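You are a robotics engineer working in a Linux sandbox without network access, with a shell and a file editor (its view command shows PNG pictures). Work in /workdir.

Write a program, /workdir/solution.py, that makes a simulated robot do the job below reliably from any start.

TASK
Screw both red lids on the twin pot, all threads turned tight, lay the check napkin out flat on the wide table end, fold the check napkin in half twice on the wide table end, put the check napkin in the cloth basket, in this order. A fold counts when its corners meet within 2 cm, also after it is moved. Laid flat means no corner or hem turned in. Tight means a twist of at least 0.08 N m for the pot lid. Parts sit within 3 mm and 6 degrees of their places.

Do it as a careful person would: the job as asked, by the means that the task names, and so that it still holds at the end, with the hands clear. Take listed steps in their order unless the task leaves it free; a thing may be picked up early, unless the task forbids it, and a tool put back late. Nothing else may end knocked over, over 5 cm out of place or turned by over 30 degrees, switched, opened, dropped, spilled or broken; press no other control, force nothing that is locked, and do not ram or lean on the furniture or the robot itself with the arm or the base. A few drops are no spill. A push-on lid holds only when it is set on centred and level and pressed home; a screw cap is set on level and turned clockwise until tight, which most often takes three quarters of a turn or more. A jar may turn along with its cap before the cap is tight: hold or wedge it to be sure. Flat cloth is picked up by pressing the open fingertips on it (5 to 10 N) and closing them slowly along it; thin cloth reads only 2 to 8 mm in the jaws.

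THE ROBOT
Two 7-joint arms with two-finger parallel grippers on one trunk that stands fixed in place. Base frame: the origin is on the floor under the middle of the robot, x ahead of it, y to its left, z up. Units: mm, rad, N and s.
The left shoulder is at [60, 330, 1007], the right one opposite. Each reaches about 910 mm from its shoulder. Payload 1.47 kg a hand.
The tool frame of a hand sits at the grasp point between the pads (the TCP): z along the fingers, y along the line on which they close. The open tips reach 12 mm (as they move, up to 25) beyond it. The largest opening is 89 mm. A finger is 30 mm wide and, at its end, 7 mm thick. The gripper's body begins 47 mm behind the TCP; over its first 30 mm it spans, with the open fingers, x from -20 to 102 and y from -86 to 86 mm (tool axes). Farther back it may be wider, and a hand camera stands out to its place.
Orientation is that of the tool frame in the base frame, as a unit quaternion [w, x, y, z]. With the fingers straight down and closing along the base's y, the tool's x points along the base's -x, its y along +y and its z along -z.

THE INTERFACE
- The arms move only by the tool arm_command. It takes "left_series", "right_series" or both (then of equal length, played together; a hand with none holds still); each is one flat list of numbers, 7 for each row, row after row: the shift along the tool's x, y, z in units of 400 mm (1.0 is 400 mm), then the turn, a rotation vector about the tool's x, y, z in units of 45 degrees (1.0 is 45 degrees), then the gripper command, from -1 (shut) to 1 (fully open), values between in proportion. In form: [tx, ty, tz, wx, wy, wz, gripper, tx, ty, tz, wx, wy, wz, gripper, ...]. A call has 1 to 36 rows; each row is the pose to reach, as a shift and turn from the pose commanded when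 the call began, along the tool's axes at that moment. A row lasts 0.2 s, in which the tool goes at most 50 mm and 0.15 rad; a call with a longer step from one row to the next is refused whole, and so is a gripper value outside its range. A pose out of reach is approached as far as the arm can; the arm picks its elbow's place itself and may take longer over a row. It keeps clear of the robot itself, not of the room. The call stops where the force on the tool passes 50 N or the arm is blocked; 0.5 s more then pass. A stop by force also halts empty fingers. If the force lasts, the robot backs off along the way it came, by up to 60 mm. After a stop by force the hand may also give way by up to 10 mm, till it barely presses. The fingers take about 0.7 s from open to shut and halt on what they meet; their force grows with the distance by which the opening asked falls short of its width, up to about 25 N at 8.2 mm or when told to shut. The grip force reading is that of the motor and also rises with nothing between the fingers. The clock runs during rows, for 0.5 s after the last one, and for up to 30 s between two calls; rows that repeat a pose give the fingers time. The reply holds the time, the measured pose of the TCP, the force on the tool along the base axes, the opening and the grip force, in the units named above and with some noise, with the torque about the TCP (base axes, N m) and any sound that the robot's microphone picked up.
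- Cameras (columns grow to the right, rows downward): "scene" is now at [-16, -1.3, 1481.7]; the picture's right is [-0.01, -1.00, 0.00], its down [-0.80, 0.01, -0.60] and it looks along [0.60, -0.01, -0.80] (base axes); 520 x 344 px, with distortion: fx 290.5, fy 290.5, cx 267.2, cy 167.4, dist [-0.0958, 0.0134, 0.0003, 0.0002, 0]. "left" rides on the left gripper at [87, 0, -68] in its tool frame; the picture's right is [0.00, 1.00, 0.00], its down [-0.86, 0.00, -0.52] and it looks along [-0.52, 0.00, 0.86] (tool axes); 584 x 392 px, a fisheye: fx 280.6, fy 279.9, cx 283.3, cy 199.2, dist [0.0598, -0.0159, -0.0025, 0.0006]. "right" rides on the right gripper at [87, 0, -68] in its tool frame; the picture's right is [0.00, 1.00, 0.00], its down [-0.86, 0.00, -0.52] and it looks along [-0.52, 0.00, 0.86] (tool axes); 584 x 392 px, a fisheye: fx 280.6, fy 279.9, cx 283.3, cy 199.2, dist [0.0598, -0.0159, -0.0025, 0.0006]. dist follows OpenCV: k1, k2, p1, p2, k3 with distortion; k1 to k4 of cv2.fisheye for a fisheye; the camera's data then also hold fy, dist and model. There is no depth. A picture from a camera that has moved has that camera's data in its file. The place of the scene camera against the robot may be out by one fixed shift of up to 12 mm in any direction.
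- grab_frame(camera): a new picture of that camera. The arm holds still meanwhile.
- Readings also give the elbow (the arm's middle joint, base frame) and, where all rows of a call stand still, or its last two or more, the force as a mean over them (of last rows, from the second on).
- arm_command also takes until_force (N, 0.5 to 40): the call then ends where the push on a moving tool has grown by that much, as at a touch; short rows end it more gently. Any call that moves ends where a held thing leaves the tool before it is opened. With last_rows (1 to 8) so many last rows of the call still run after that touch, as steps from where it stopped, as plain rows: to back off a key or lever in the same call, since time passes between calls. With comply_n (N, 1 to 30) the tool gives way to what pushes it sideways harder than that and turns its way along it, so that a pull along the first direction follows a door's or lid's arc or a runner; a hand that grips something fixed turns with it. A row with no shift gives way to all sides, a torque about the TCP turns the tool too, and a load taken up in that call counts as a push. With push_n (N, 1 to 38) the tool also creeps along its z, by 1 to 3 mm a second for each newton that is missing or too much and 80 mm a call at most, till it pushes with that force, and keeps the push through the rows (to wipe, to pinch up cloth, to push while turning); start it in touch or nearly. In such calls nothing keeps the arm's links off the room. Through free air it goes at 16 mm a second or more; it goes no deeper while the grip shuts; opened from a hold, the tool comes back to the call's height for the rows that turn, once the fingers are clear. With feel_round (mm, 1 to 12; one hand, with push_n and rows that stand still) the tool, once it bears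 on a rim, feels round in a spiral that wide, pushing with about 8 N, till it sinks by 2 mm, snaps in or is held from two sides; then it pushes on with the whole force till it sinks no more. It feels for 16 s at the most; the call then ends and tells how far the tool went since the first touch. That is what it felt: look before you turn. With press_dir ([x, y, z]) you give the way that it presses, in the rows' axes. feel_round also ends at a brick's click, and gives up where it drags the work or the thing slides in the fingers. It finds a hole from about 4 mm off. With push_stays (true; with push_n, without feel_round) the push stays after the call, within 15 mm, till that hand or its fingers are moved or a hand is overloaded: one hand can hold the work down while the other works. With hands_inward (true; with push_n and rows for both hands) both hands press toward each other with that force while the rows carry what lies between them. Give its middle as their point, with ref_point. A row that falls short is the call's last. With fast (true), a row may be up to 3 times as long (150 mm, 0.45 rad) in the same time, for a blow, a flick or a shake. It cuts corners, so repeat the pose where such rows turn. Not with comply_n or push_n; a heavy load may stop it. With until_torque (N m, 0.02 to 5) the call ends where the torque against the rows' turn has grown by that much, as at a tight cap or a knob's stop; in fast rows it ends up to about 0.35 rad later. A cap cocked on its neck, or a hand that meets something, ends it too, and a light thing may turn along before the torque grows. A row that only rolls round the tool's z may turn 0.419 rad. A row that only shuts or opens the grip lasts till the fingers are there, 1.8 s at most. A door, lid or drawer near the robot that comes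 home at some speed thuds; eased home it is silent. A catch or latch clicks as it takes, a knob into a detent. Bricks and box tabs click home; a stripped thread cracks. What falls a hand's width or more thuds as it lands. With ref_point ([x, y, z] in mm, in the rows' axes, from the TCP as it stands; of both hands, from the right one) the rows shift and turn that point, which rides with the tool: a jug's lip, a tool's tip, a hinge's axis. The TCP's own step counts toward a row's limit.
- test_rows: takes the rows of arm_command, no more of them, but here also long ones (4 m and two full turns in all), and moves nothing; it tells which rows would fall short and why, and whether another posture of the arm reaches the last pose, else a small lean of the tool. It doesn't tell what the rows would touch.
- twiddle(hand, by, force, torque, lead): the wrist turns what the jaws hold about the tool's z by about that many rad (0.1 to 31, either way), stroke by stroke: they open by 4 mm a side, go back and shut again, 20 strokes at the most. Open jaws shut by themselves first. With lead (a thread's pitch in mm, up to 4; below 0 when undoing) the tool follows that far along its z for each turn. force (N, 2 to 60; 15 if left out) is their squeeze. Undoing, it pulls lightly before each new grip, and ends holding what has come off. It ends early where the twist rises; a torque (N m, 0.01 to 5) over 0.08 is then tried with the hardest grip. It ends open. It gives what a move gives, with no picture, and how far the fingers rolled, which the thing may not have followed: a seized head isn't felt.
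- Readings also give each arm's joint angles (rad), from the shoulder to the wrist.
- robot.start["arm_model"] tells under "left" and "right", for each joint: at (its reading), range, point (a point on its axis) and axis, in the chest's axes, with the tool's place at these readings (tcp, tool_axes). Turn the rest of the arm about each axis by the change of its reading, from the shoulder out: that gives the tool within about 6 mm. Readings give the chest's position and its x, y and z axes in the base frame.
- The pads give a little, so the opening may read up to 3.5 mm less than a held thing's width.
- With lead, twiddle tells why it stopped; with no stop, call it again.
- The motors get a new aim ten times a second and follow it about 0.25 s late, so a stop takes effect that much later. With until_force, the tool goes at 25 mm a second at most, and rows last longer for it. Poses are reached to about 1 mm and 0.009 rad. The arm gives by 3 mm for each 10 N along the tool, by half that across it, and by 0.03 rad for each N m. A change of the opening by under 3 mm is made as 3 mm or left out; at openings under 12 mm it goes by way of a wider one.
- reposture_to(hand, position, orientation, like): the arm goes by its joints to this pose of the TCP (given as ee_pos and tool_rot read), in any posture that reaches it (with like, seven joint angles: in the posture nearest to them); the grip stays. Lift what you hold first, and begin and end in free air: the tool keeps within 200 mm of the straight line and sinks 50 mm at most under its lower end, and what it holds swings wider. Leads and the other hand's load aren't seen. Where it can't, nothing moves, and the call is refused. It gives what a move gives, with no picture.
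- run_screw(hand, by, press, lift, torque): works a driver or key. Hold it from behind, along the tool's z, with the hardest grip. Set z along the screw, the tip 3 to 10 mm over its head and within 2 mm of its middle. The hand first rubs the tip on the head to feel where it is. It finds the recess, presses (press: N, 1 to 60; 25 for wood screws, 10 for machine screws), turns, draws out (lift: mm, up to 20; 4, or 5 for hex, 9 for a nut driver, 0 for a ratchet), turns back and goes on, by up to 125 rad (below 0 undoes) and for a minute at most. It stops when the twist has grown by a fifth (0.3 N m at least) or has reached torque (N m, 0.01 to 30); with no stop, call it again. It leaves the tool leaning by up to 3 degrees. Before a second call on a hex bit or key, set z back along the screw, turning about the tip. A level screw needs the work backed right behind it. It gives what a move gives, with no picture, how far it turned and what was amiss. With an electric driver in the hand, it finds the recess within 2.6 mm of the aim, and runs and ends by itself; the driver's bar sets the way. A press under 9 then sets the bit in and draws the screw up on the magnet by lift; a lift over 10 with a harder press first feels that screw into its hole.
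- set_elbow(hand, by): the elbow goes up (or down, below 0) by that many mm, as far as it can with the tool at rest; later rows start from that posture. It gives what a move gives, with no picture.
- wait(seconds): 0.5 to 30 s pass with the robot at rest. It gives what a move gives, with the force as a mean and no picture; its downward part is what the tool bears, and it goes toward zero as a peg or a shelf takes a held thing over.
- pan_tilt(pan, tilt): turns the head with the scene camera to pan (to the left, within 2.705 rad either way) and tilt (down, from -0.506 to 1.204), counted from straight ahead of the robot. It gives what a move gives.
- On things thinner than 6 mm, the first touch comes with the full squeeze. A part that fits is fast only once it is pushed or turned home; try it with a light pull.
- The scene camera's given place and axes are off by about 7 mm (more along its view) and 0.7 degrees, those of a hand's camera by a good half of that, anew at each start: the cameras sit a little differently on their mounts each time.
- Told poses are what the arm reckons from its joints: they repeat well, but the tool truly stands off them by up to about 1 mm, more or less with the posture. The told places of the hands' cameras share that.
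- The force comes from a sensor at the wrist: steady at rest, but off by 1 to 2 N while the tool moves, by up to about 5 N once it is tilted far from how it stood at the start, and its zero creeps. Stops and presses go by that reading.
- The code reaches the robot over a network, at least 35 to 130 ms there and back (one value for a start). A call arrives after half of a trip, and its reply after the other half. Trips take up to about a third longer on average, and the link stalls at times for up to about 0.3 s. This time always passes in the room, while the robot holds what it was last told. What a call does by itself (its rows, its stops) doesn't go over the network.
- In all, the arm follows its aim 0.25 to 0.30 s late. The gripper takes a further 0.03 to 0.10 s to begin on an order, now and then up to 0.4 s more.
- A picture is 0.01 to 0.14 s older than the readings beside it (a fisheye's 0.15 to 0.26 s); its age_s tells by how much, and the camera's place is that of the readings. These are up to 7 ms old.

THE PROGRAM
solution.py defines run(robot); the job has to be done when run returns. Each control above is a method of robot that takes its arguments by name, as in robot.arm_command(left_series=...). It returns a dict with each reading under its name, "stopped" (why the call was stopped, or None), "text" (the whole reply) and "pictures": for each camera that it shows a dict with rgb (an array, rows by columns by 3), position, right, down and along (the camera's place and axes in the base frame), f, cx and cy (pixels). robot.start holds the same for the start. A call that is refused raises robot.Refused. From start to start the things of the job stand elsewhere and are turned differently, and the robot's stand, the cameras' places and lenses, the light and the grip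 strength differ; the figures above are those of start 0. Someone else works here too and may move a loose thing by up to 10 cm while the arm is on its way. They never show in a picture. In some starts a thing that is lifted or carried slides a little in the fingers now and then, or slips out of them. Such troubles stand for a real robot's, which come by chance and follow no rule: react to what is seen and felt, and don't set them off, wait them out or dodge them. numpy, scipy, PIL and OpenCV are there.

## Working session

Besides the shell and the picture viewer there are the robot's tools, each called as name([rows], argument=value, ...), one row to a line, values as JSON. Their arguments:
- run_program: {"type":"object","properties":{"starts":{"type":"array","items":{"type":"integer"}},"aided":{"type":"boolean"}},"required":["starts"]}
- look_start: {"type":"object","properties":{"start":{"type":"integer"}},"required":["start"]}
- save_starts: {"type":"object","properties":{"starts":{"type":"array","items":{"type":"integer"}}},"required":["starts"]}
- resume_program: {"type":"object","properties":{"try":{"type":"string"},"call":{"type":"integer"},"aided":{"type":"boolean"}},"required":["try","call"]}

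Start 0 reads:
clock: 0.0
left_ee_pos: [420.4, 193.1, 1033.7]
left_tool_rot: [0.0, 0.0, 1.0, 0.0]
left_ft_force: [0.0, 0.0, 0.0]
left_ft_torque: [0.0, 0.0, 0.0]
left_opening: 88.8
left_finger_force: 0.1
left_joint angles: [0.675, -0.328, -0.271, 2.169, -0.089, 1.292, -2.698]
left_elbow: [31.9, 370.2, 1301.0]
right_ee_pos: [458.0, -658.7, 1049.2]
right_tool_rot: [0.0, 0.0, 1.0, 0.0]
right_ft_force: [0.0, 0.0, 0.0]
right_ft_torque: [0.0, 0.0, 0.0]
right_opening: 88.8
right_finger_force: 0.1
right_joint angles: [-0.199, 0.145, -0.536, 1.653, 0.075, 1.365, 2.396]
right_elbow: [140.1, -373.1, 1290.3]
chest position: [0.0, -0.2, 1007.1]
chest axes: [[1.0, 0.0004, 0.0], [-0.0004, 1.0, 0.0], [0.0, 0.0, 1.0]]
head pan, tilt: [-0.016, 0.929]
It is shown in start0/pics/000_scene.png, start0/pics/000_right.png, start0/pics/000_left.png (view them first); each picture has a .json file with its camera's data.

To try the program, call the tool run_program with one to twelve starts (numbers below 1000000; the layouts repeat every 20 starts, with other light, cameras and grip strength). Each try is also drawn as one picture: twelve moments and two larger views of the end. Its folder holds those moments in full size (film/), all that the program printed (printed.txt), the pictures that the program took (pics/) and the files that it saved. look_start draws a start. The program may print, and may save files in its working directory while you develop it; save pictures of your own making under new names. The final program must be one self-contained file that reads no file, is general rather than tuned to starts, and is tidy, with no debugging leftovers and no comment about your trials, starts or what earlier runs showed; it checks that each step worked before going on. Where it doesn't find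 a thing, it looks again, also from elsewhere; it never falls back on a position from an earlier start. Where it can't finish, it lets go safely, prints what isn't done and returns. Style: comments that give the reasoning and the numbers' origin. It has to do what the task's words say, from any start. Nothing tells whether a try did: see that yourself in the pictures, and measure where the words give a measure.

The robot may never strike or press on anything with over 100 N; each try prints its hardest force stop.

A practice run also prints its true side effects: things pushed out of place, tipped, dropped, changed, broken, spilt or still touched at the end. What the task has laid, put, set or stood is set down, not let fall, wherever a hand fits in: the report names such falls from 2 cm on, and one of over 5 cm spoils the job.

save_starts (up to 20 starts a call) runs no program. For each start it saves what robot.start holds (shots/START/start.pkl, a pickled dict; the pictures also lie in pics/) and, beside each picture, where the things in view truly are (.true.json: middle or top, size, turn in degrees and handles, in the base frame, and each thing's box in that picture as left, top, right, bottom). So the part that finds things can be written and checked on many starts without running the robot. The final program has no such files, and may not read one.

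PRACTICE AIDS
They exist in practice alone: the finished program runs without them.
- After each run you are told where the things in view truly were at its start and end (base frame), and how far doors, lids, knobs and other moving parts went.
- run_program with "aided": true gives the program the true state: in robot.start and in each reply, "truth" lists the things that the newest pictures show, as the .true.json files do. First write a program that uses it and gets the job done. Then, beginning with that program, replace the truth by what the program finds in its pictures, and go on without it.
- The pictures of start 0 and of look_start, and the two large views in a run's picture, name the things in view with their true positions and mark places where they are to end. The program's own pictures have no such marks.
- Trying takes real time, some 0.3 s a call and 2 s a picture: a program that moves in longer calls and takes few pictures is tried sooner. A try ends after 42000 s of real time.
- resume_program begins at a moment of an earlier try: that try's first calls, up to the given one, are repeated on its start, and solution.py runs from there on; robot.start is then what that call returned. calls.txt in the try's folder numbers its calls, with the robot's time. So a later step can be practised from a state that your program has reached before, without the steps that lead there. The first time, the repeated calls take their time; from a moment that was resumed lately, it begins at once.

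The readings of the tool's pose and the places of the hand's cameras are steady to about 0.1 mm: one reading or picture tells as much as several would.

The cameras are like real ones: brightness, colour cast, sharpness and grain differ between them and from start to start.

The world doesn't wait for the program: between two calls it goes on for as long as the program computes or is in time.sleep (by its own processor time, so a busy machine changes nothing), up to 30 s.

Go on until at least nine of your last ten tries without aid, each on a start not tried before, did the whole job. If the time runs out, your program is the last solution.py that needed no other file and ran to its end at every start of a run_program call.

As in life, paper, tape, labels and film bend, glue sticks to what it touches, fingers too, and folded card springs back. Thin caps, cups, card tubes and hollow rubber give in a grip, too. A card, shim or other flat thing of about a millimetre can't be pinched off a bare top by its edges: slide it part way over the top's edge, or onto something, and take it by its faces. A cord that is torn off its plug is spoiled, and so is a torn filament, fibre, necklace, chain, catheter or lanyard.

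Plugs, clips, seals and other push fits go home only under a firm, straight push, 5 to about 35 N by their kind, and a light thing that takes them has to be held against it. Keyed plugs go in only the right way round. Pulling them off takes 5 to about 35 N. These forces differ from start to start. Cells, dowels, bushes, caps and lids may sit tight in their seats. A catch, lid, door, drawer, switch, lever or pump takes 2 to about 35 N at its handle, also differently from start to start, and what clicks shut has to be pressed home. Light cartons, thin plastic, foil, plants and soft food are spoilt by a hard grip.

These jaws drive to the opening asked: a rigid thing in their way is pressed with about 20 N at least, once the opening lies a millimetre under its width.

```bash
cd /workdir; ls -laR . | head -50; cat start0/pics/*.json; nproc; free -g; python3 -V; pip list 2>/dev/null
```

```text
.:
total 16
drwxr-xr-x  4 agent agent 4096 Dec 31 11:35 .
drwxr-xr-x 22 root  root  4096 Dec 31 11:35 ..
drwxr-xr-x  2 agent agent 4096 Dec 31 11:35 pics
drwxr-xr-x  3 agent agent 4096 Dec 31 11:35 start0

./pics:
total 8
drwxr-xr-x 2 agent agent 4096 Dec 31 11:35 .
drwxr-xr-x 4 agent agent 4096 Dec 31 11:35 ..

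./start0:
total 12
drwxr-xr-x 3 agent agent 4096 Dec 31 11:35 .
drwxr-xr-x 4 agent agent 4096 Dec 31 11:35 ..
drwxr-xr-x 2 agent agent 4096 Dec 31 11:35 pics

./start0/pics:
total 904
drwxr-xr-x 2 agent agent   4096 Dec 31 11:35 .
drwxr-xr-x 3 agent agent   4096 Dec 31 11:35 ..
-rw-r--r-- 1 agent agent    267 Jan  1  1970 000_left.json
-rw-r--r-- 1 agent agent 305490 Jan  1  1970 000_left.png
-rw-r--r-- 1 agent agent    272 Jan  1  1970 000_right.json
-rw-r--r-- 1 agent agent 334243 Jan  1  1970 000_right.png
-rw-r--r-- 1 agent agent    274 Jan  1  1970 000_scene.json
-rw-r--r-- 1 agent agent 258864 Jan  1  1970 000_scene.png
{"position": [333.2, 192.8, 1102.4], "right": [0.0, 1.0, -0.0012], "down": [0.8549, 0.0005, 0.5188], "along": [0.5188, -0.001, -0.8549], "f": 280.6, "cx": 283.3, "cy": 199.2, "fy": 279.9, "dist": [0.0598, -0.0159, -0.0025, 0.0006], "model": "fisheye", "age_s": 0.168}{"position": [371.7, -658.2, 1116.9], "right": [0.0005, 1.0, -0.0006], "down": [0.8553, -0.0001, 0.5182], "along": [0.5181, -0.0008, -0.8553], "f": 280.6, "cx": 283.3, "cy": 199.2, "fy": 279.9, "dist": [0.0598, -0.0159, -0.0025, 0.0006], "model": "fisheye", "age_s": 0.19}{"position": [-16.0, -1.3, 1481.7], "right": [-0.0146, -0.9999, 0.0], "down": [-0.8009, 0.0117, -0.5987], "along": [0.5987, -0.0088, -0.8009], "f": 290.5, "cx": 267.2, "cy": 167.4, "fy": 290.5, "dist": [-0.0958, 0.0134, 0.0003, 0.0002, 0], "model": "radial", "age_s": 0.049}2
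               total        used        free      shared  buff/cache   available
Mem:               3           0           3           0           0           3
Swap:              0           0           0
Python 3.13.15
```

View /workdir/start0/pics/000_scene.png

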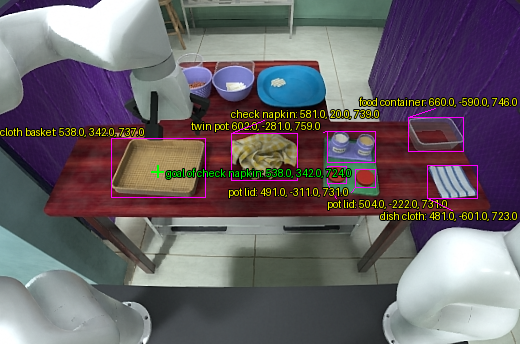

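View /workdir/start0/pics/000_right.png

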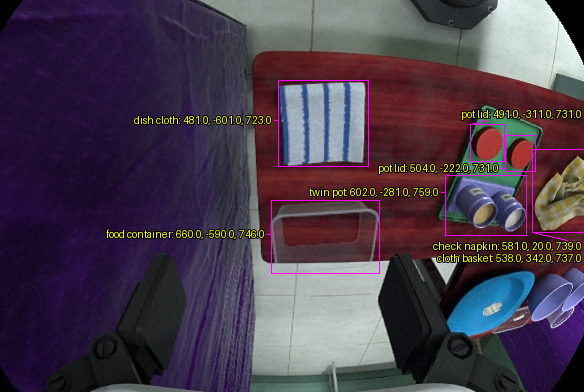

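View /workdir/start0/pics/000_left.png

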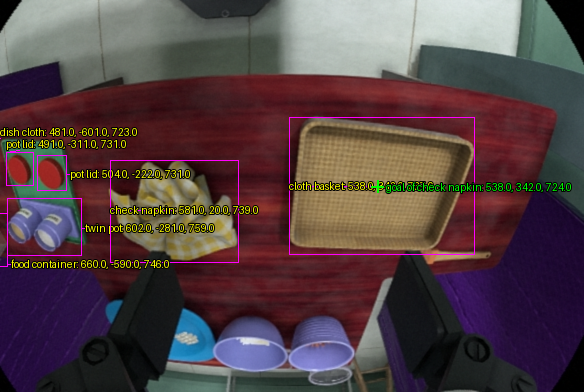

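save_starts(starts=[0,1,2,3,4,5,6,7,8,9,10,11,12,13,14,15,16,17,18,19])

```text
shots/0: start.pkl, pics/000_scene.true.json, pics/000_right.true.json, pics/000_left.true.json
shots/1: start.pkl, pics/000_scene.true.json, pics/000_right.true.json, pics/000_left.true.json
shots/2: start.pkl, pics/000_scene.true.json, pics/000_right.true.json, pics/000_left.true.json
shots/3: start.pkl, pics/000_scene.true.json, pics/000_right.true.json, pics/000_left.true.json
shots/4: start.pkl, pics/000_scene.true.json, pics/000_right.true.json, pics/000_left.true.json
shots/5: start.pkl, pics/000_scene.true.json, pics/000_right.true.json, pics/000_left.true.json
shots/6: start.pkl, pics/000_scene.true.json, pics/000_right.true.json, pics/000_left.true.json
shots/7: start.pkl, pics/000_scene.true.json, pics/000_right.true.json, pics/000_left.true.json
shots/8: start.pkl, pics/000_scene.true.json, pics/000_right.true.json, pics/000_left.true.json
shots/9: start.pkl, pics/000_scene.true.json, pics/000_right.true.json, pics/000_left.true.json
shots/10: start.pkl, pics/000_scene.true.json, pics/000_right.true.json, pics/000_left.true.json
shots/11: start.pkl, pics/000_scene.true.json, pics/000_right.true.json, pics/000_left.true.json
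shots/12: start.pkl, pics/000_scene.true.json, pics/000_right.true.json, pics/000_left.true.json
shots/13: start.pkl, pics/000_scene.true.json, pics/000_right.true.json, pics/000_left.true.json
shots/14: start.pkl, pics/000_scene.true.json, pics/000_right.true.json, pics/000_left.true.json
shots/15: start.pkl, pics/000_scene.true.json, pics/000_right.true.json, pics/000_left.true.json
shots/16: start.pkl, pics/000_scene.true.json, pics/000_right.true.json, pics/000_left.true.json
shots/17: start.pkl, pics/000_scene.true.json, pics/000_right.true.json, pics/000_left.true.json
shots/18: start.pkl, pics/000_scene.true.json, pics/000_right.true.json, pics/000_left.true.json
shots/19: start.pkl, pics/000_scene.true.json, pics/000_right.true.json, pics/000_left.true.json
```

```bash
cd /workdir; ls -R . | head -80; python3 -c "
import numpy, scipy, cv2, PIL
print(numpy.__version__, scipy.__version__, cv2.__version__, PIL.__version__)"; python3 -c "import matplotlib" ; python3 -c "import mujoco"; which gcc g++ cc
```

```text
.:
pics
shots
start0

./pics:

./shots:
0
1
10
11
12
13
14
15
16
17
18
19
2
3
4
5
6
7
8
9

./shots/0:
pics
start.pkl

./shots/0/pics:
000_left.json
000_left.png
000_left.true.json
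000_right.json
000_right.png
000_right.true.json
000_scene.json
000_scene.png
000_scene.true.json

./shots/1:
pics
start.pkl

./shots/1/pics:
000_left.json
000_left.png
000_left.true.json
000_right.json
000_right.png
000_right.true.json
000_scene.json
000_scene.png
000_scene.true.json

./shots/10:
pics
start.pkl

./shots/10/pics:
000_left.json
000_left.png
000_left.true.json
000_right.json
000_right.png
000_right.true.json
000_scene.json
000_scene.png
000_scene.true.json

./shots/11:
pics
start.pkl

./shots/11/pics:
000_left.json
2.3.5 1.16.1 4.12.0 12.3.0Traceback (most recent call last):
  File "<string>", line 1, in <module>
    import matplotlib
ModuleNotFoundError: No module named 'matplotlib'
which: no gcc in (/usr/local/sbin:/usr/local/bin:/usr/sbin:/usr/bin:/sbin:/bin)
which: no g++ in (/usr/local/sbin:/usr/local/bin:/usr/sbin:/usr/bin:/sbin:/bin)
which: no cc in (/usr/local/sbin:/usr/local/bin:/usr/sbin:/usr/bin:/sbin:/bin)
```

```bash
cd /workdir; cat shots/0/pics/000_scene.true.json; echo; python3 -c "
import pickle
s=pickle.load(open('shots/0/start.pkl','rb'))
for k,v in s.items():
    if k=='pictures':
        for c,p in v.items(): print(c,{a:(b.shape if a=='rgb' else b) for a,b in p.items()})
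    else: print(k,':',v)
"
python3 -c "
from PIL import Image
for g in range(5):
    im=Image.new('RGB',(1560,1032*2//3*1))
    im=Image.new('RGB',(1560,1032))
    for i in range(4):
        a=Image.open(f'shots/{g*4+i}/pics/000_scene.png').resize((780,516),Image.LANCZOS)
        im.paste(a,((i%2)*780,(i//2)*516))
    im.save(f'pics/m{g}.png')
"
```

```text
{"time_s": 0.0, "things": [{"name": "twin pot", "centre": [602.0, -281.0, 759.0], "size": [148.0, 72.0, 70.0], "yaw": -98.0, "tilt": 0, "foot_top_z": [724.0, 794.0], "box": [327, 131, 375, 162]}, {"name": "pot lid", "centre": [504.0, -222.0, 731.0], "size": [58.0, 58.0, 14.0], "yaw": -98.0, "tilt": 0, "foot_top_z": [724.0, 738.0], "box": [327, 166, 346, 183]}, {"name": "pot lid", "centre": [491.0, -311.0, 731.0], "size": [58.0, 58.0, 14.0], "yaw": -98.0, "tilt": 0, "foot_top_z": [724.0, 738.0], "box": [355, 169, 375, 187]}, {"name": "check napkin", "centre": [581.0, 20.0, 739.0], "corners": [[517.0, 75.0, 766.0], [533.0, -91.0, 738.0], [642.0, -95.0, 729.0], [662.0, 103.0, 721.0]], "top_z": 788.0, "own_corners": [[518.0, 74.0, 724.0], [560.0, -60.0, 731.0], [533.0, -91.0, 738.0], [625.0, 94.0, 721.0]], "lies_open": 0.3, "box": [231, 133, 297, 180]}, {"name": "wide table end", "top": [565.0, 0.0, 720.0], "size": [1380.0, 360.0], "yaw": 90.0}, {"name": "cloth basket", "top": [538.0, 342.0, 724.0], "size": [252.0, 192.0], "yaw": -94.0}, {"name": "dish cloth", "centre": [481.0, -601.0, 723.0], "corners": [[416.0, -544.0, 722.0], [424.0, -663.0, 724.0], [544.0, -657.0, 721.0], [535.0, -537.0, 721.0]], "top_z": 738.0, "own_corners": [[544.0, -657.0, 721.0], [545.0, -650.0, 723.0], [542.0, -650.0, 724.0], [539.0, -655.0, 725.0]], "lies_open": 0.27, "box": [427, 165, 477, 198]}, {"name": "cloth basket", "centre": [538.0, 342.0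, 737.0], "size": [260.0, 200.0, 35.0], "yaw": -94.0, "tilt": 0, "foot_top_z": [720.0, 755.0], "box": [111, 138, 205, 197]}, {"name": "food container", "centre": [660.0, -590.0, 746.0], "size": [170.0, 122.0, 52.0], "yaw": 94.0, "tilt": 0, "foot_top_z": [720.0, 772.0], "box": [408, 117, 463, 151]}]}
stopped : None
text : clock: 0.0
left_ee_pos: [420.4, 193.1, 1033.7]
left_tool_rot: [0.0, 0.0, 1.0, 0.0]
left_ft_force: [0.0, 0.0, 0.0]
left_ft_torque: [0.0, 0.0, 0.0]
left_opening: 88.8
left_finger_force: 0.1
left_joint angles: [0.675, -0.328, -0.271, 2.169, -0.089, 1.292, -2.698]
left_elbow: [31.9, 370.2, 1301.0]
right_ee_pos: [458.0, -658.7, 1049.2]
right_tool_rot: [0.0, 0.0, 1.0, 0.0]
right_ft_force: [0.0, 0.0, 0.0]
right_ft_torque: [0.0, 0.0, 0.0]
right_opening: 88.8
right_finger_force: 0.1
right_joint angles: [-0.199, 0.145, -0.536, 1.653, 0.075, 1.365, 2.396]
right_elbow: [140.1, -373.1, 1290.3]
chest position: [0.0, -0.2, 1007.1]
chest axes: [[1.0, 0.0004, 0.0], [-0.0004, 1.0, 0.0], [0.0, 0.0, 1.0]]
head pan, tilt: [-0.016, 0.929]
clock : 0.0
left_ee_pos : [420.4, 193.1, 1033.7]
left_tool_rot : [0.0, 0.0, 1.0, 0.0]
left_ft_force : [0.0, 0.0, 0.0]
left_ft_torque : [0.0, 0.0, 0.0]
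left_opening : 88.8
left_finger_force : 0.1
left_joint angles : [0.675, -0.328, -0.271, 2.169, -0.089, 1.292, -2.698]
left_elbow : [31.9, 370.2, 1301.0]
right_ee_pos : [458.0, -658.7, 1049.2]
right_tool_rot : [0.0, 0.0, 1.0, 0.0]
right_ft_force : [0.0, 0.0, 0.0]
right_ft_torque : [0.0, 0.0, 0.0]
right_opening : 88.8
right_finger_force : 0.1
right_joint angles : [-0.199, 0.145, -0.536, 1.653, 0.075, 1.365, 2.396]
right_elbow : [140.1, -373.1, 1290.3]
chest position : [0.0, -0.2, 1007.1]
chest axes : [[1.0, 0.0004, 0.0], [-0.0004, 1.0, 0.0], [0.0, 0.0, 1.0]]
head pan, tilt : [-0.016, 0.929]
scene {'position': array([-1.6000e+01, -1.3000e+00,  1.4817e+03]), 'right': array([-0.0146, -0.9999,  0.    ]), 'down': array([-0.8009,  0.0117, -0.5987]), 'along': array([ 0.5987, -0.0088, -0.8009]), 'f': 290.5, 'cx': 267.2, 'cy': 167.4, 'fy': 290.5, 'dist': array([-0.0958,  0.0134,  0.0003,  0.0002,  0.    ]), 'model': 'radial', 'age_s': 0.049, 'rgb': (344, 520, 3)}
right {'position': array([ 371.7, -658.2, 1116.9]), 'right': array([ 5.e-04,  1.e+00, -6.e-04]), 'down': array([ 8.553e-01, -1.000e-04,  5.182e-01]), 'along': array([ 5.181e-01, -8.000e-04, -8.553e-01]), 'f': 280.6, 'cx': 283.3, 'cy': 199.2, 'fy': 279.9, 'dist': array([ 0.0598, -0.0159, -0.0025,  0.0006]), 'model': 'fisheye', 'age_s': 0.19, 'rgb': (392, 584, 3)}
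left {'position': array([ 333.2,  192.8, 1102.4]), 'right': array([ 0.    ,  1.    , -0.0012]), 'down': array([8.549e-01, 5.000e-04, 5.188e-01]), 'along': array([ 0.5188, -0.001 , -0.8549]), 'f': 280.6, 'cx': 283.3, 'cy': 199.2, 'fy': 279.9, 'dist': array([ 0.0598, -0.0159, -0.0025,  0.0006]), 'model': 'fisheye', 'age_s': 0.168, 'rgb': (392, 584, 3)}
arm_model : {'left': {'at': [0.67509, -0.32882, -0.26965, 2.16875, -0.08971, 1.29102, -2.69758], 'range': [[-3.05433, 3.05433], [-2.02458, 2.05949], [-3.05433, 3.05433], [-0.05236, 3.15905], [-3.05433, 3.05433], [-1.65806, 3.10669], [-3.05433, 3.05433]], 'point': [[60.0, 330.0, 0.0], [60.0, 330.0, 0.0], [-13.9, 389.1, 277.3], [32.3, 370.1, 293.6], [351.8, 225.8, 273.5], [351.8, 225.8, 273.5], [420.5, 193.2, 176.5]], 'axis': [[0.0, 0.0, -1.0], [0.625, 0.7807, 0.0], [0.2521, -0.2018, -0.9464], [0.4055, 0.91, -0.086], [-0.8681, 0.4129, 0.2755], [0.4295, 0.903, 0.0001], [-0.0007, 0.0002, 1.0]], 'slides': [False, False, False, False, False, False, False], 'tcp': [420.6, 193.2, 26.7], 'tool_axes': [[-1.0, 0.0, -0.0007], [0.0, 1.0, -0.0002], [0.0007, -0.0002, -1.0]]}, 'right': {'at': [-0.19967, 0.14504, -0.53529, 1.65248, 0.07575, 1.36485, 2.39634], 'range': [[-3.05433, 3.05433], [-2.02458, 2.05949], [-3.05433, 3.05433], [-0.05236, 3.15905], [-3.05433, 3.05433], [-1.65806, 3.10669], [-3.05433, 3.05433]], 'point': [[60.0, -330.0, 0.0], [60.0, -330.0, 0.0], [101.5, -338.4, 289.9], [140.0, -373.5, 283.4], [401.8, -607.5, 288.9], [401.8, -607.5, 288.9], [457.6, -659.0, 191.9]], 'axis': [[0.0, 0.0, 1.0], [0.1984, 0.9801, 0.0], [0.1417, -0.0287, 0.9895], [0.6654, 0.7429, -0.0738], [0.7189, -0.6643, -0.2047], [0.6787, 0.7344, 0.0003], [0.0, 0.0004, -1.0]], 'slides': [False, False, False, False, False, False, False], 'tcp': [457.6, -659.0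, 42.1], 'tool_axes': [[-1.0, 0.0007, 0.0], [0.0007, 1.0, 0.0004], [0.0, 0.0004, -1.0]]}}
```

View /workdir/pics/m0.png

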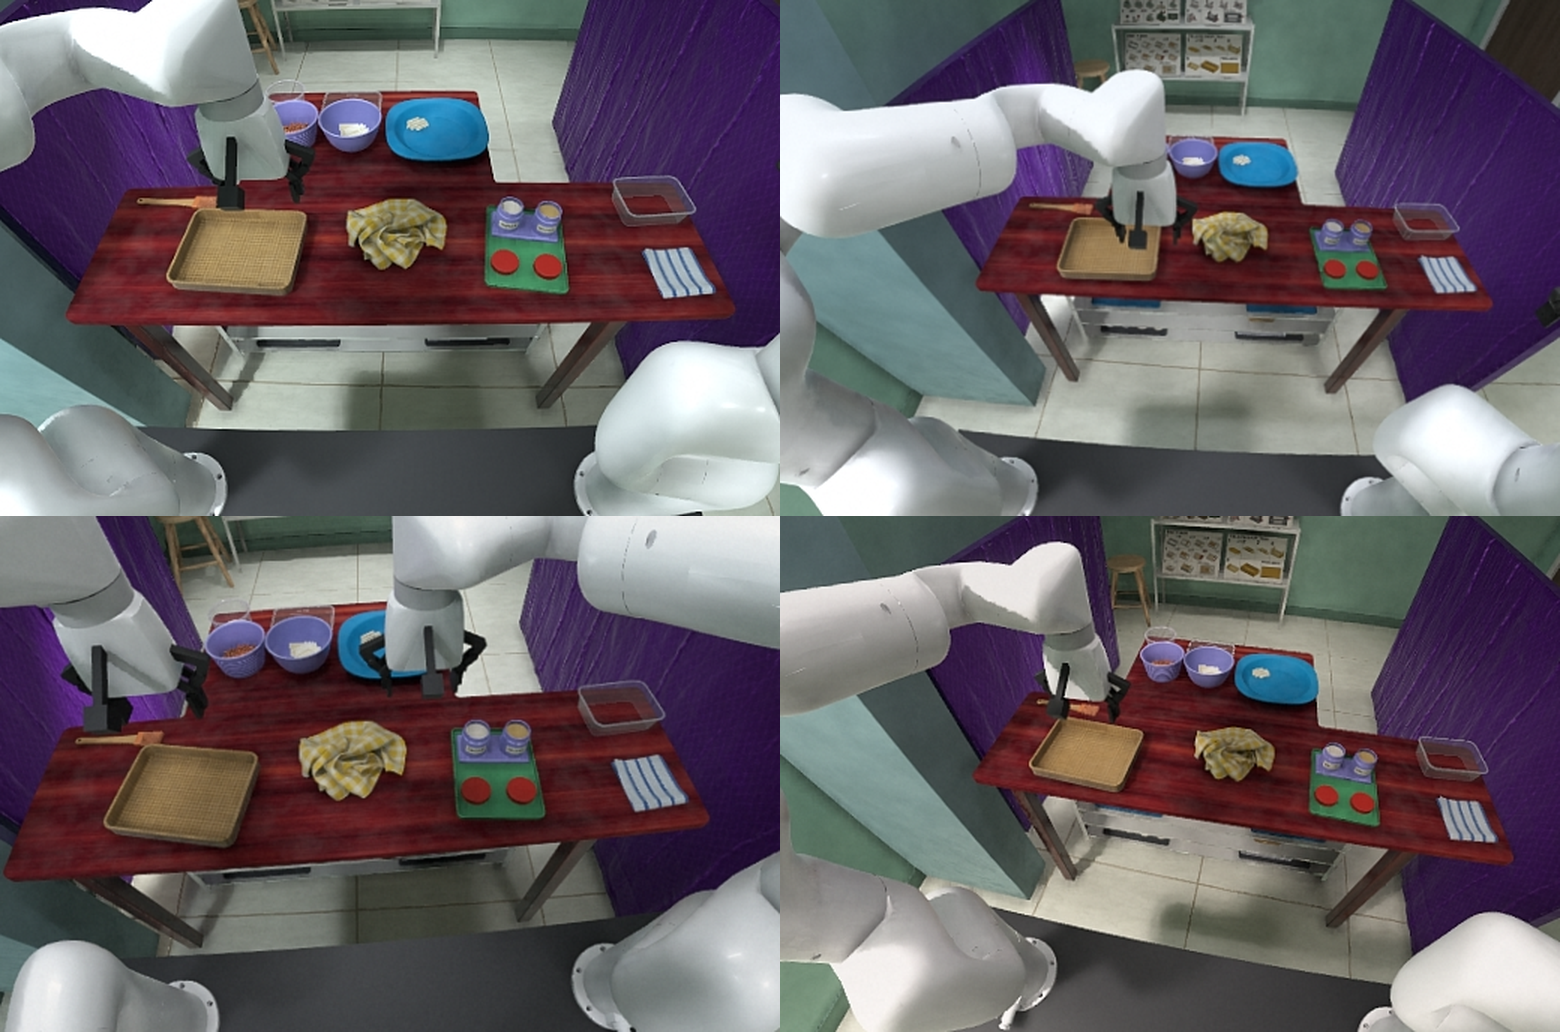

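View /workdir/pics/m1.png

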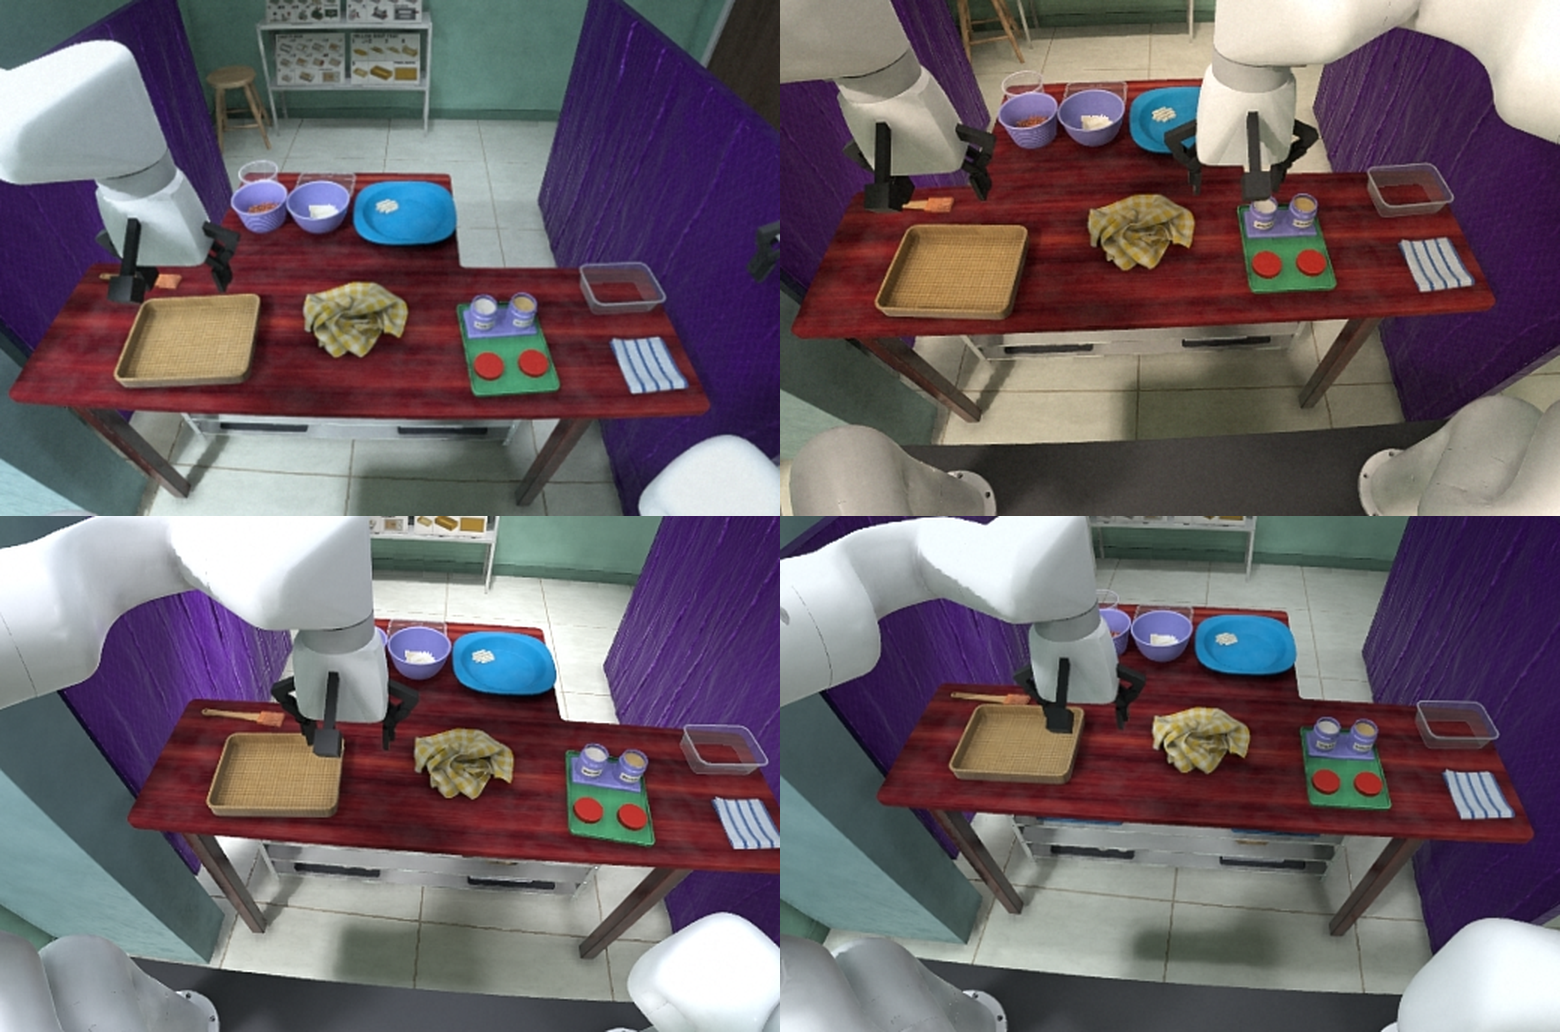

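```bash
cd /workdir; python3 -c "
import json,pickle,numpy as np
np.set_printoptions(suppress=True,linewidth=200,precision=1)
for i in range(20):
    s=pickle.load(open(f'shots/{i}/start.pkl','rb'))
    T={}
    for c in ['scene','left','right']:
        for t in json.load(open(f'shots/{i}/pics/000_{c}.true.json'))['things']:
            T[(t['name'],tuple(t.get('centre',t.get('top'))))]=t
    print('---',i,'L',s['left_ee_pos'],s['left_tool_rot'],'R',s['right_ee_pos'],s['right_tool_rot'],s['chest position'],s['chest axes'][0],s['head pan, tilt'])
    o=[]
    for (n,c),t in T.items():
        if n=='check napkin':
            oc=np.array(t['own_corners'])
            o.append(f'nap {c} own {oc.astype(int).tolist()} top {t[\"top_z\"]} open {t[\"lies_open\"]}\n')
        elif n in('dish cloth','food container'): pass
        elif n=='cloth basket' and 'centre' in t: pass
        else: o.append(f'{n} {[int(x) for x in c]} y{t.get(\"yaw\")}')
    print('   ','; '.join(o))
"

```

```text
--- 0 L [420.4, 193.1, 1033.7] [0.0, 0.0, 1.0, 0.0] R [458.0, -658.7, 1049.2] [0.0, 0.0, 1.0, 0.0] [0.0, -0.2, 1007.1] [1.0, 0.0004, 0.0] [-0.016, 0.929]
    twin pot [602, -281, 759] y-98.0; pot lid [504, -222, 731] y-98.0; pot lid [491, -311, 731] y-98.0; nap (581.0, 20.0, 739.0) own [[518, 74, 724], [560, -60, 731], [533, -91, 738], [625, 94, 721]] top 788.0 open 0.3
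; wide table end [565, 0, 720] y90.0; cloth basket [538, 342, 724] y-94.0
--- 1 L [454.3, 89.0, 1019.0] [0.001, -0.001, 1.0, 0.0] R [316.7, -637.5, 1001.6] [0.0, 0.0, 1.0, 0.0] [0.1, -0.0, 1007.1] [1.0, 0.0004, 0.0] [0.063, 0.853]
    twin pot [733, -419, 759] y-90.0; pot lid [627, -375, 731] y-90.0; pot lid [628, -465, 731] y-90.0; nap (731.0, -79.0, 739.0) own [[668, -26, 724], [710, -160, 731], [683, -190, 738], [775, -6, 721]] top 788.0 open 0.3
; wide table end [715, -100, 720] y90.0; cloth basket [667, 238, 724] y-89.0
--- 2 L [379.4, 265.1, 1082.4] [0.002, -0.001, 1.0, 0.0] R [457.4, -70.1, 1013.9] [0.0, 0.0, 1.0, 0.0] [0.1, -0.0, 1007.0] [1.0, 0.0004, 0.0] [-0.087, 0.962]
    twin pot [538, -239, 759] y-95.0; pot lid [438, -184, 731] y-95.0; pot lid [429, -274, 731] y-95.0; nap (531.0, 70.0, 739.0) own [[468, 124, 724], [510, -10, 731], [483, -41, 738], [575, 144, 721]] top 788.0 open 0.3
; wide table end [515, 50, 720] y90.0; cloth basket [478, 394, 724] y-101.0; pot tray [483, -234, 726] y-95.0
--- 3 L [464.2, 283.5, 1033.5] [0.0, 0.0, 1.0, 0.0] R [455.3, -662.2, 1083.6] [0.0, 0.0, 1.0, 0.0] [-0.0, 0.2, 1007.1] [1.0, 0.0004, 0.0] [0.188, 0.873]
    twin pot [687, -292, 759] y-94.0; pot lid [586, -240, 731] y-94.0; pot lid [579, -330, 731] y-94.0; nap (681.0, 21.0, 739.0) own [[618, 74, 724], [660, -60, 731], [633, -90, 738], [725, 94, 721]] top 788.0 open 0.3
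; wide table end [665, 0, 720] y90.0; cloth basket [609, 397, 724] y-94.0
--- 4 L [371.2, 276.2, 1094.6] [0.001, 0.0, 1.0, 0.0] R [405.3, -532.9, 1083.2] [0.0, 0.0, 1.0, 0.001] [0.0, -0.0, 1006.9] [1.0, 0.0, 0.0] [-0.002, 0.773]
    twin pot [580, -205, 759] y-86.0; pot lid [472, -168, 731] y-86.0; pot lid [479, -258, 731] y-86.0; nap (581.0, 120.0, 739.0) own [[518, 174, 724], [560, 40, 731], [533, 9, 738], [625, 194, 721]] top 788.0 open 0.3
; wide table end [565, 100, 720] y90.0; cloth basket [519, 438, 724] y-85.0
--- 5 L [375.9, 269.8, 1093.8] [0.0, 0.0, 1.0, 0.0] R [382.3, -84.4, 1082.2] [0.0, 0.0, 1.0, 0.0] [-0.1, -0.1, 1007.2] [1.0, 0.0, 0.0] [-0.054, 0.923]
    twin pot [594, -239, 759] y-90.0; pot lid [489, -194, 731] y-90.0; pot lid [489, -284, 731] y-90.0; nap (581.0, 70.0, 739.0) own [[518, 124, 724], [560, -10, 731], [533, -41, 738], [625, 144, 721]] top 788.0 open 0.3
; wide table end [565, 50, 720] y90.0; cloth basket [500, 425, 724] y-94.0; pot tray [539, -239, 726] y-90.0
--- 6 L [380.9, 91.6, 1073.4] [0.0, -0.001, 1.0, 0.0] R [317.2, -636.9, 1092.1] [0.0, 0.0, 1.0, 0.0] [-0.1, -0.1, 1006.9] [1.0, 0.0004, 0.0] [0.082, 0.895]
    twin pot [631, -406, 759] y-96.0; pot lid [531, -349, 731] y-96.0; pot lid [521, -439, 731] y-96.0; nap (631.0, -80.0, 739.0) own [[568, -26, 724], [610, -160, 731], [583, -190, 738], [675, -6, 721]] top 788.0 open 0.3
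; wide table end [615, -100, 720] y90.0; cloth basket [566, 297, 724] y-86.0
--- 7 L [432.5, 164.3, 1048.6] [0.0, 0.001, 1.0, -0.001] R [451.5, -666.5, 1030.0] [0.0, 0.0, 1.0, 0.0] [-0.1, -0.2, 1007.0] [1.0, 0.0004, 0.0] [0.066, 0.888]
    twin pot [690, -310, 759] y-90.0; pot lid [585, -265, 731] y-90.0; pot lid [585, -355, 731] y-90.0; nap (681.0, 21.0, 739.0) own [[618, 74, 724], [660, -60, 731], [633, -90, 738], [725, 94, 721]] top 788.0 open 0.3
; wide table end [665, 0, 720] y90.0; cloth basket [643, 409, 724] y-89.0
--- 8 L [427.2, 179.6, 1062.5] [0.002, -0.001, 1.0, 0.0] R [458.0, -659.4, 1078.9] [0.0, 0.0, 1.0, -0.001] [-0.1, 0.1, 1007.1] [1.0, 0.0004, 0.0] [-0.003, 0.932]
    twin pot [583, -296, 759] y-85.0; pot lid [474, -259, 731] y-85.0; pot lid [481, -349, 731] y-85.0; nap (581.0, 20.0, 739.0) own [[518, 74, 724], [560, -60, 731], [533, -91, 738], [625, 94, 721]] top 788.0 open 0.3
; wide table end [565, 0, 720] y90.0; cloth basket [515, 438, 724] y-93.0
--- 9 L [409.0, 216.3, 1073.8] [0.001, 0.0, 1.0, -0.001] R [476.9, -634.9, 1010.4] [0.0, 0.0, 1.0, 0.0] [0.1, 0.0, 1007.1] [1.0, 0.0004, 0.0] [0.141, 0.85]
    twin pot [683, -279, 759] y-107.0; pot lid [595, -206, 731] y-107.0; pot lid [569, -292, 731] y-107.0; nap (681.0, 71.0, 739.0) own [[618, 124, 724], [660, -10, 731], [633, -40, 738], [725, 144, 721]] top 788.0 open 0.3
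; wide table end [665, 50, 720] y90.0; cloth basket [616, 481, 724] y-97.0
--- 10 L [419.7, 195.6, 1011.0] [0.0, -0.001, 1.0, 0.001] R [370.2, -128.6, 1092.3] [0.0, 0.0, 1.0, 0.0] [0.1, 0.1, 1007.0] [1.0, 0.0004, 0.0] [-0.037, 0.925]
    twin pot [587, -313, 759] y-79.0; pot lid [475, -290, 731] y-79.0; pot lid [493, -378, 731] y-79.0; nap (581.0, 20.0, 739.0) own [[518, 74, 724], [560, -60, 731], [533, -91, 738], [625, 94, 721]] top 788.0 open 0.3
; wide table end [565, 0, 720] y90.0; cloth basket [530, 392, 724] y-89.0; pot tray [533, -324, 726] y-79.0
--- 11 L [459.2, 273.1, 1029.0] [0.001, 0.0, 1.0, 0.0] R [425.6, -181.9, 1063.9] [0.001, -0.001, 1.0, 0.0] [0.0, -0.3, 1006.8] [1.0, 0.0004, 0.0] [0.122, 0.894]
    twin pot [638, -282, 759] y-86.0; pot lid [531, -244, 731] y-86.0; pot lid [536, -334, 731] y-86.0; nap (631.0, 20.0, 739.0) own [[568, 74, 724], [610, -60, 731], [583, -90, 738], [675, 94, 721]] top 788.0 open 0.3
; wide table end [615, 0, 720] y90.0; cloth basket [590, 350, 724] y-92.0; pot tray [583, -286, 726] y-86.0
--- 12 L [424.2, 185.2, 1036.9] [-0.001, -0.001, 1.0, 0.0] R [421.0, -192.3, 1046.4] [0.0, 0.0, 1.0, 0.0] [-0.1, 0.1, 1007.1] [1.0, 0.0004, 0.0] [0.007, 0.908]
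    twin pot [591, -294, 759] y-93.0; pot lid [488, -244, 731] y-93.0; pot lid [484, -334, 731] y-93.0; nap (581.0, 20.0, 739.0) own [[518, 74, 724], [560, -60, 731], [533, -91, 738], [625, 94, 721]] top 788.0 open 0.3
; wide table end [565, 0, 720] y90.0; cloth basket [530, 357, 724] y-83.0; pot tray [536, -291, 726] y-93.0
--- 13 L [446.2, 247.5, 989.5] [0.0, 0.0, 1.0, 0.001] R [427.4, -177.1, 1040.1] [0.0, 0.0, 1.0, 0.0] [-0.0, 0.2, 1007.0] [1.0, 0.0004, 0.0] [0.012, 0.728]
    twin pot [536, -323, 759] y-87.0; pot lid [429, -284, 731] y-87.0; pot lid [434, -374, 731] y-87.0; nap (531.0, 20.0, 739.0) own [[468, 74, 724], [510, -60, 731], [483, -91, 738], [575, 94, 721]] top 788.0 open 0.3
; wide table end [515, 0, 720] y90.0; cloth basket [476, 331, 724] y-88.0; pot tray [481, -326, 726] y-87.0; pastry brush [645, 540, 726] y-94.0
--- 14 L [450.0, 265.4, 1001.1] [-0.001, 0.002, 1.0, 0.001] R [419.7, -195.2, 1042.5] [0.001, 0.0, 1.0, -0.001] [-0.0, -0.1, 1006.9] [1.0, 0.0004, 0.0] [0.038, 0.834]
    twin pot [640, -284, 759] y-87.0; pot lid [533, -244, 731] y-87.0; pot lid [538, -334, 731] y-87.0; nap (631.0, 20.0, 739.0) own [[568, 74, 724], [610, -60, 731], [583, -90, 738], [675, 94, 721]] top 788.0 open 0.3
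; wide table end [615, 0, 720] y90.0; cloth basket [589, 376, 724] y-87.0; pot tray [585, -287, 726] y-87.0
--- 15 L [489.3, 213.3, 1000.8] [0.0, -0.002, 1.0, 0.001] R [453.9, -664.1, 1078.4] [0.001, 0.0, 1.0, 0.0] [0.1, 0.1, 1007.0] [1.0, 0.0004, 0.0] [0.115, 0.887]
    twin pot [638, -285, 759] y-85.0; pot lid [529, -250, 731] y-85.0; pot lid [538, -340, 731] y-85.0; nap (631.0, 20.0, 739.0) own [[568, 74, 724], [610, -60, 731], [583, -90, 738], [675, 94, 721]] top 788.0 open 0.3
; wide table end [615, 0, 720] y90.0; cloth basket [571, 359, 724] y-87.0
--- 16 L [410.7, 353.6, 1078.1] [0.0, 0.001, 1.0, -0.003] R [388.4, -50.4, 1070.5] [0.001, 0.0, 1.0, -0.001] [-0.1, 0.1, 1007.0] [1.0, 0.0, 0.0] [0.016, 0.963]
    twin pot [533, -192, 759] y-86.0; pot lid [425, -155, 731] y-86.0; pot lid [432, -245, 731] y-86.0; nap (531.0, 120.0, 739.0) own [[468, 174, 724], [510, 40, 731], [483, 9, 738], [575, 194, 721]] top 788.0 open 0.3
; wide table end [515, 100, 720] y90.0; cloth basket [443, 497, 724] y-91.0; pot tray [478, -197, 726] y-86.0
--- 17 L [445.5, 242.5, 1075.8] [0.0, 0.0, 1.0, 0.0] R [425.5, -182.8, 1076.9] [0.0, 0.0, 1.0, 0.0] [0.2, 0.1, 1006.9] [1.0, 0.0004, 0.0] [0.037, 0.873]
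    twin pot [642, -302, 759] y-83.0; pot lid [533, -270, 731] y-83.0; pot lid [544, -360, 731] y-83.0; nap (631.0, 20.0, 739.0) own [[568, 74, 724], [610, -60, 731], [583, -90, 738], [675, 94, 721]] top 788.0 open 0.3
; wide table end [615, 0, 720] y90.0; cloth basket [578, 404, 724] y-100.0; pot tray [588, -309, 726] y-83.0
--- 18 L [404.7, 224.2, 1036.6] [0.0, 0.0, 1.0, 0.0] R [386.9, -561.5, 1066.5] [0.0, -0.001, 1.0, 0.0] [-0.1, 0.1, 1007.0] [1.0, 0.0004, 0.0] [-0.066, 0.719]
    twin pot [635, -241, 759] y-77.0; pot lid [522, -220, 731] y-77.0; pot lid [543, -308, 731] y-77.0; nap (631.0, 70.0, 739.0) own [[568, 124, 724], [610, -10, 731], [583, -40, 738], [675, 144, 721]] top 788.0 open 0.3
; wide table end [615, 50, 720] y90.0; cloth basket [560, 464, 724] y-91.0
--- 19 L [444.7, 128.3, 1060.9] [0.0, 0.0, 1.0, 0.0] R [431.2, -247.3, 1056.8] [-0.001, 0.001, 1.0, 0.001] [-0.1, 0.1, 1007.1] [1.0, 0.0004, 0.0] [0.166, 0.937]
    twin pot [590, -360, 759] y-90.0; pot lid [485, -315, 731] y-90.0; pot lid [485, -405, 731] y-90.0; nap (581.0, -30.0, 739.0) own [[518, 24, 724], [560, -110, 731], [533, -141, 738], [625, 44, 721]] top 788.0 open 0.3
; wide table end [565, -50, 720] y90.0; cloth basket [511, 367, 724] y-84.0; pot tray [535, -360, 726] y-90.0
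```

```bash
mkdir -p /workdir/dev && cd /workdir && cat > dev/base.py <<'EOF'
import numpy as np, cv2, pickle
from scipy.spatial.transform import Rotation as Rot
np.set_printoptions(suppress=True, linewidth=200, precision=1)
HANDS=("left","right")
def q2R(q): return Rot.from_quat([q[1],q[2],q[3],q[0]]).as_matrix()
def R2q(R):
    x,y,z,w=Rot.from_matrix(R).as_quat(); return [float(w),float(x),float(y),float(z)]
DOWN=np.diag([-1.,1.,-1.])
def Rz(a): return Rot.from_rotvec([0,0,a]).as_matrix()
def ori(yaw,tilt=0.,toward=None):
    """yaw deg about z from start orientation; tilt deg so the fingers point toward azimuth `toward` (default yaw)"""
    R=Rz(np.radians(yaw))@DOWN
    if tilt:
        t=np.radians(yaw if toward is None else toward)
        R=Rot.from_rotvec(np.radians(tilt)*np.array([np.sin(t),-np.cos(t),0])).as_matrix()@R
    return R
class Cam:
    def __init__(s,p):
        s.p=p; s.rgb=p.get('rgb'); s.pos=np.array(p['position'],float)
        s.R=np.array([p['right'],p['down'],p['along']],float)
        s.f=np.array([p['f'],p.get('fy',p['f'])]); s.c=np.array([p['cx'],p['cy']]); s.k=np.array(p['dist'],float); s.fish=p['model']=='fisheye'
    def project(s,P):
        Q=(np.asarray(P,float)-s.pos)@s.R.T
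        x,y,z=Q[...,0],Q[...,1],Q[...,2]; k=s.k
        if s.fish:
            r=np.hypot(x,y)+1e-9; t=np.arctan2(r,z); t2=t*t
            g=t*(1+t2*(k[0]+t2*(k[1]+t2*(k[2]+t2*k[3]))))/r
            u,v=x*g,y*g
        else:
            z=np.maximum(z,1e-3); x=x/z;y=y/z;r2=np.minimum(x*x+y*y,3); g=1+r2*(k[0]+r2*(k[1]+r2*k[4]))
            u=x*g+2*k[2]*x*y+k[3]*(r2+2*x*x); v=y*g+k[2]*(r2+2*y*y)+2*k[3]*x*y
        return np.stack([u,v],-1)*s.f+s.c
    def rays(s,uv):
        uv=np.asarray(uv,float); sh=uv.shape[:-1]
        K=np.array([[s.f[0],0,s.c[0]],[0,s.f[1],s.c[1]],[0,0,1]])
        fn=cv2.fisheye.undistortPoints if s.fish else cv2.undistortPoints
        n=fn(uv.reshape(-1,1,2),K,s.k).reshape(-1,2)
        d=np.c_[n,np.ones(len(n))]@s.R
        return (d/np.linalg.norm(d,axis=1,keepdims=True)).reshape(sh+(3,))
    def on_plane(s,uv,z):
        d=s.rays(uv); return s.pos+d*((z-s.pos[2])/d[...,2:3])
    def ortho(s,x0,x1,y0,y1,z,res=1.):
        """picture with x up, y left"""
        X,Y=np.meshgrid(np.arange(x1,x0,-res),np.arange(y1,y0,-res),indexing='ij')
        uv=s.project(np.stack([X,Y,np.full_like(X,z)],-1)).astype(np.float32)
        return cv2.remap(s.rgb,uv[...,0],uv[...,1],cv2.INTER_CUBIC)
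class Bot:
    def __init__(s,robot):
        s.r=robot; s.s=dict(robot.start); s.g={h:min(1,max(-1,s.s[h+'_opening']/44.5-1)) for h in HANDS}; s.n=0
        for h in HANDS:
            if s.s[h+'_finger_force']>5 and s.s[h+'_opening']<15: s.g[h]=-1
    def take(s,r):
        s.s.update(r); s.s['stopped']=r.get('stopped'); return r
    def pos(s,h): return np.array(s.s[h+'_ee_pos'],float)
    def rot(s,h): return q2R(s.s[h+'_tool_rot'])
    def rows(s,h,poses):
        p0,R0=s.pos(h),s.rot(h); out=[]
        for p,R,g in poses:
            out+=list(R0.T@(p-p0)/400)+list(Rot.from_matrix(R0.T@R).as_rotvec()/(np.pi/4))+[g]
        return [float(x) for x in out]
    def play(s,paths,**kw):
        n=max(len(p) for p in paths.values()); r=None
        paths={h:p+[p[-1]]*(n-len(p)) for h,p in paths.items()}
        for i in range(0,n,36):
            r=s.take(s.r.arm_command(**{h+'_series':s.rows(h,p[i:i+36]) for h,p in paths.items()},**kw))
            for h,p in paths.items(): s.g[h]=p[i:i+36][-1][2]
            if r['stopped']: break
        return r
    def line(s,h,p=None,R=None,op=None,step=40,n=None,frm=None):
        p0,R0,g0=frm or (s.pos(h),s.rot(h),s.g[h])
        p=p0 if p is None else np.array(p,float); R=R0 if R is None else R
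        g=g0 if op is None else min(1,max(-1,op/44.5-1))
        w=Rot.from_matrix(R0.T@R).as_rotvec()
        n=n or max(1,int(np.ceil(max(np.linalg.norm(p-p0)/step,np.linalg.norm(w)/0.13))))
        return [(p0+(p-p0)*i/n,R0@Rot.from_rotvec(w*i/n).as_matrix(),g) for i in range(1,n+1)]
    def go(s,h,p=None,R=None,op=None,step=40,hold=0,n=None,**kw):
        L=s.line(h,p,R,op,step,n); r=s.play({h:L+[L[-1]]*hold},**kw); s.rep(h); return r
    def rep(s,h):
        print(f"t={s.s['clock']:.1f}",h,s.pos(h),'F',s.s[h+'_ft_force'],'T',s.s[h+'_ft_torque'],'op',s.s[h+'_opening'],s.s[h+'_finger_force'],'q',np.round(s.s[h+'_joint angles'],2).tolist(),'STOP',s.s['stopped'])
    def look(s,cam,name=None):
        r=s.r.grab_frame(camera=cam); p=r['pictures'][cam]
        if name: pickle.dump({'pic':p,'truth':r.get('truth')},open(name+'.pkl','wb'))
        return Cam(p)
    def truth(s,name):
        t=s.s['truth']; t=t['things'] if isinstance(t,dict) else t
        return [x for x in t if x['name']==name]
EOF
cat > dev/mk.sh <<'EOF'
#!/bin/bash
cat /workdir/dev/base.py "$@" > /workdir/solution.py
EOF
chmod +x dev/mk.sh
cat > dev/e1.py <<'EOF'
def run(robot):
    import os,time
    print(os.getcwd(), os.listdir('.'), os.path.exists('/workdir/dev/base.py'), [a for a in dir(robot) if not a.startswith('_')])
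    b=Bot(robot)
    print(robot.start['truth'])
    t=time.time()
    r=b.go('left',[520,20,960],ori(0))
    print(time.time()-t, r.keys(), r['pictures'].keys()); print(r['text'])
    r=robot.grab_frame(camera='left'); print(r.keys(), r['text'])
    b.go('left',[560,20,860],ori(0,-20))
    b.look('left','nap1')
    b.go('left',[420,250,1000],ori(0))
    b.go('right',[550,-280,920],ori(0,-20))
    b.look('right','pot1')
    b.go('right',[520,-280,850],ori(0))
    b.look('right','pot2')
    b.look('scene','sc')
    print(time.time()-t)
EOF
dev/mk.sh dev/e1.py
```

```text
(no output)
```

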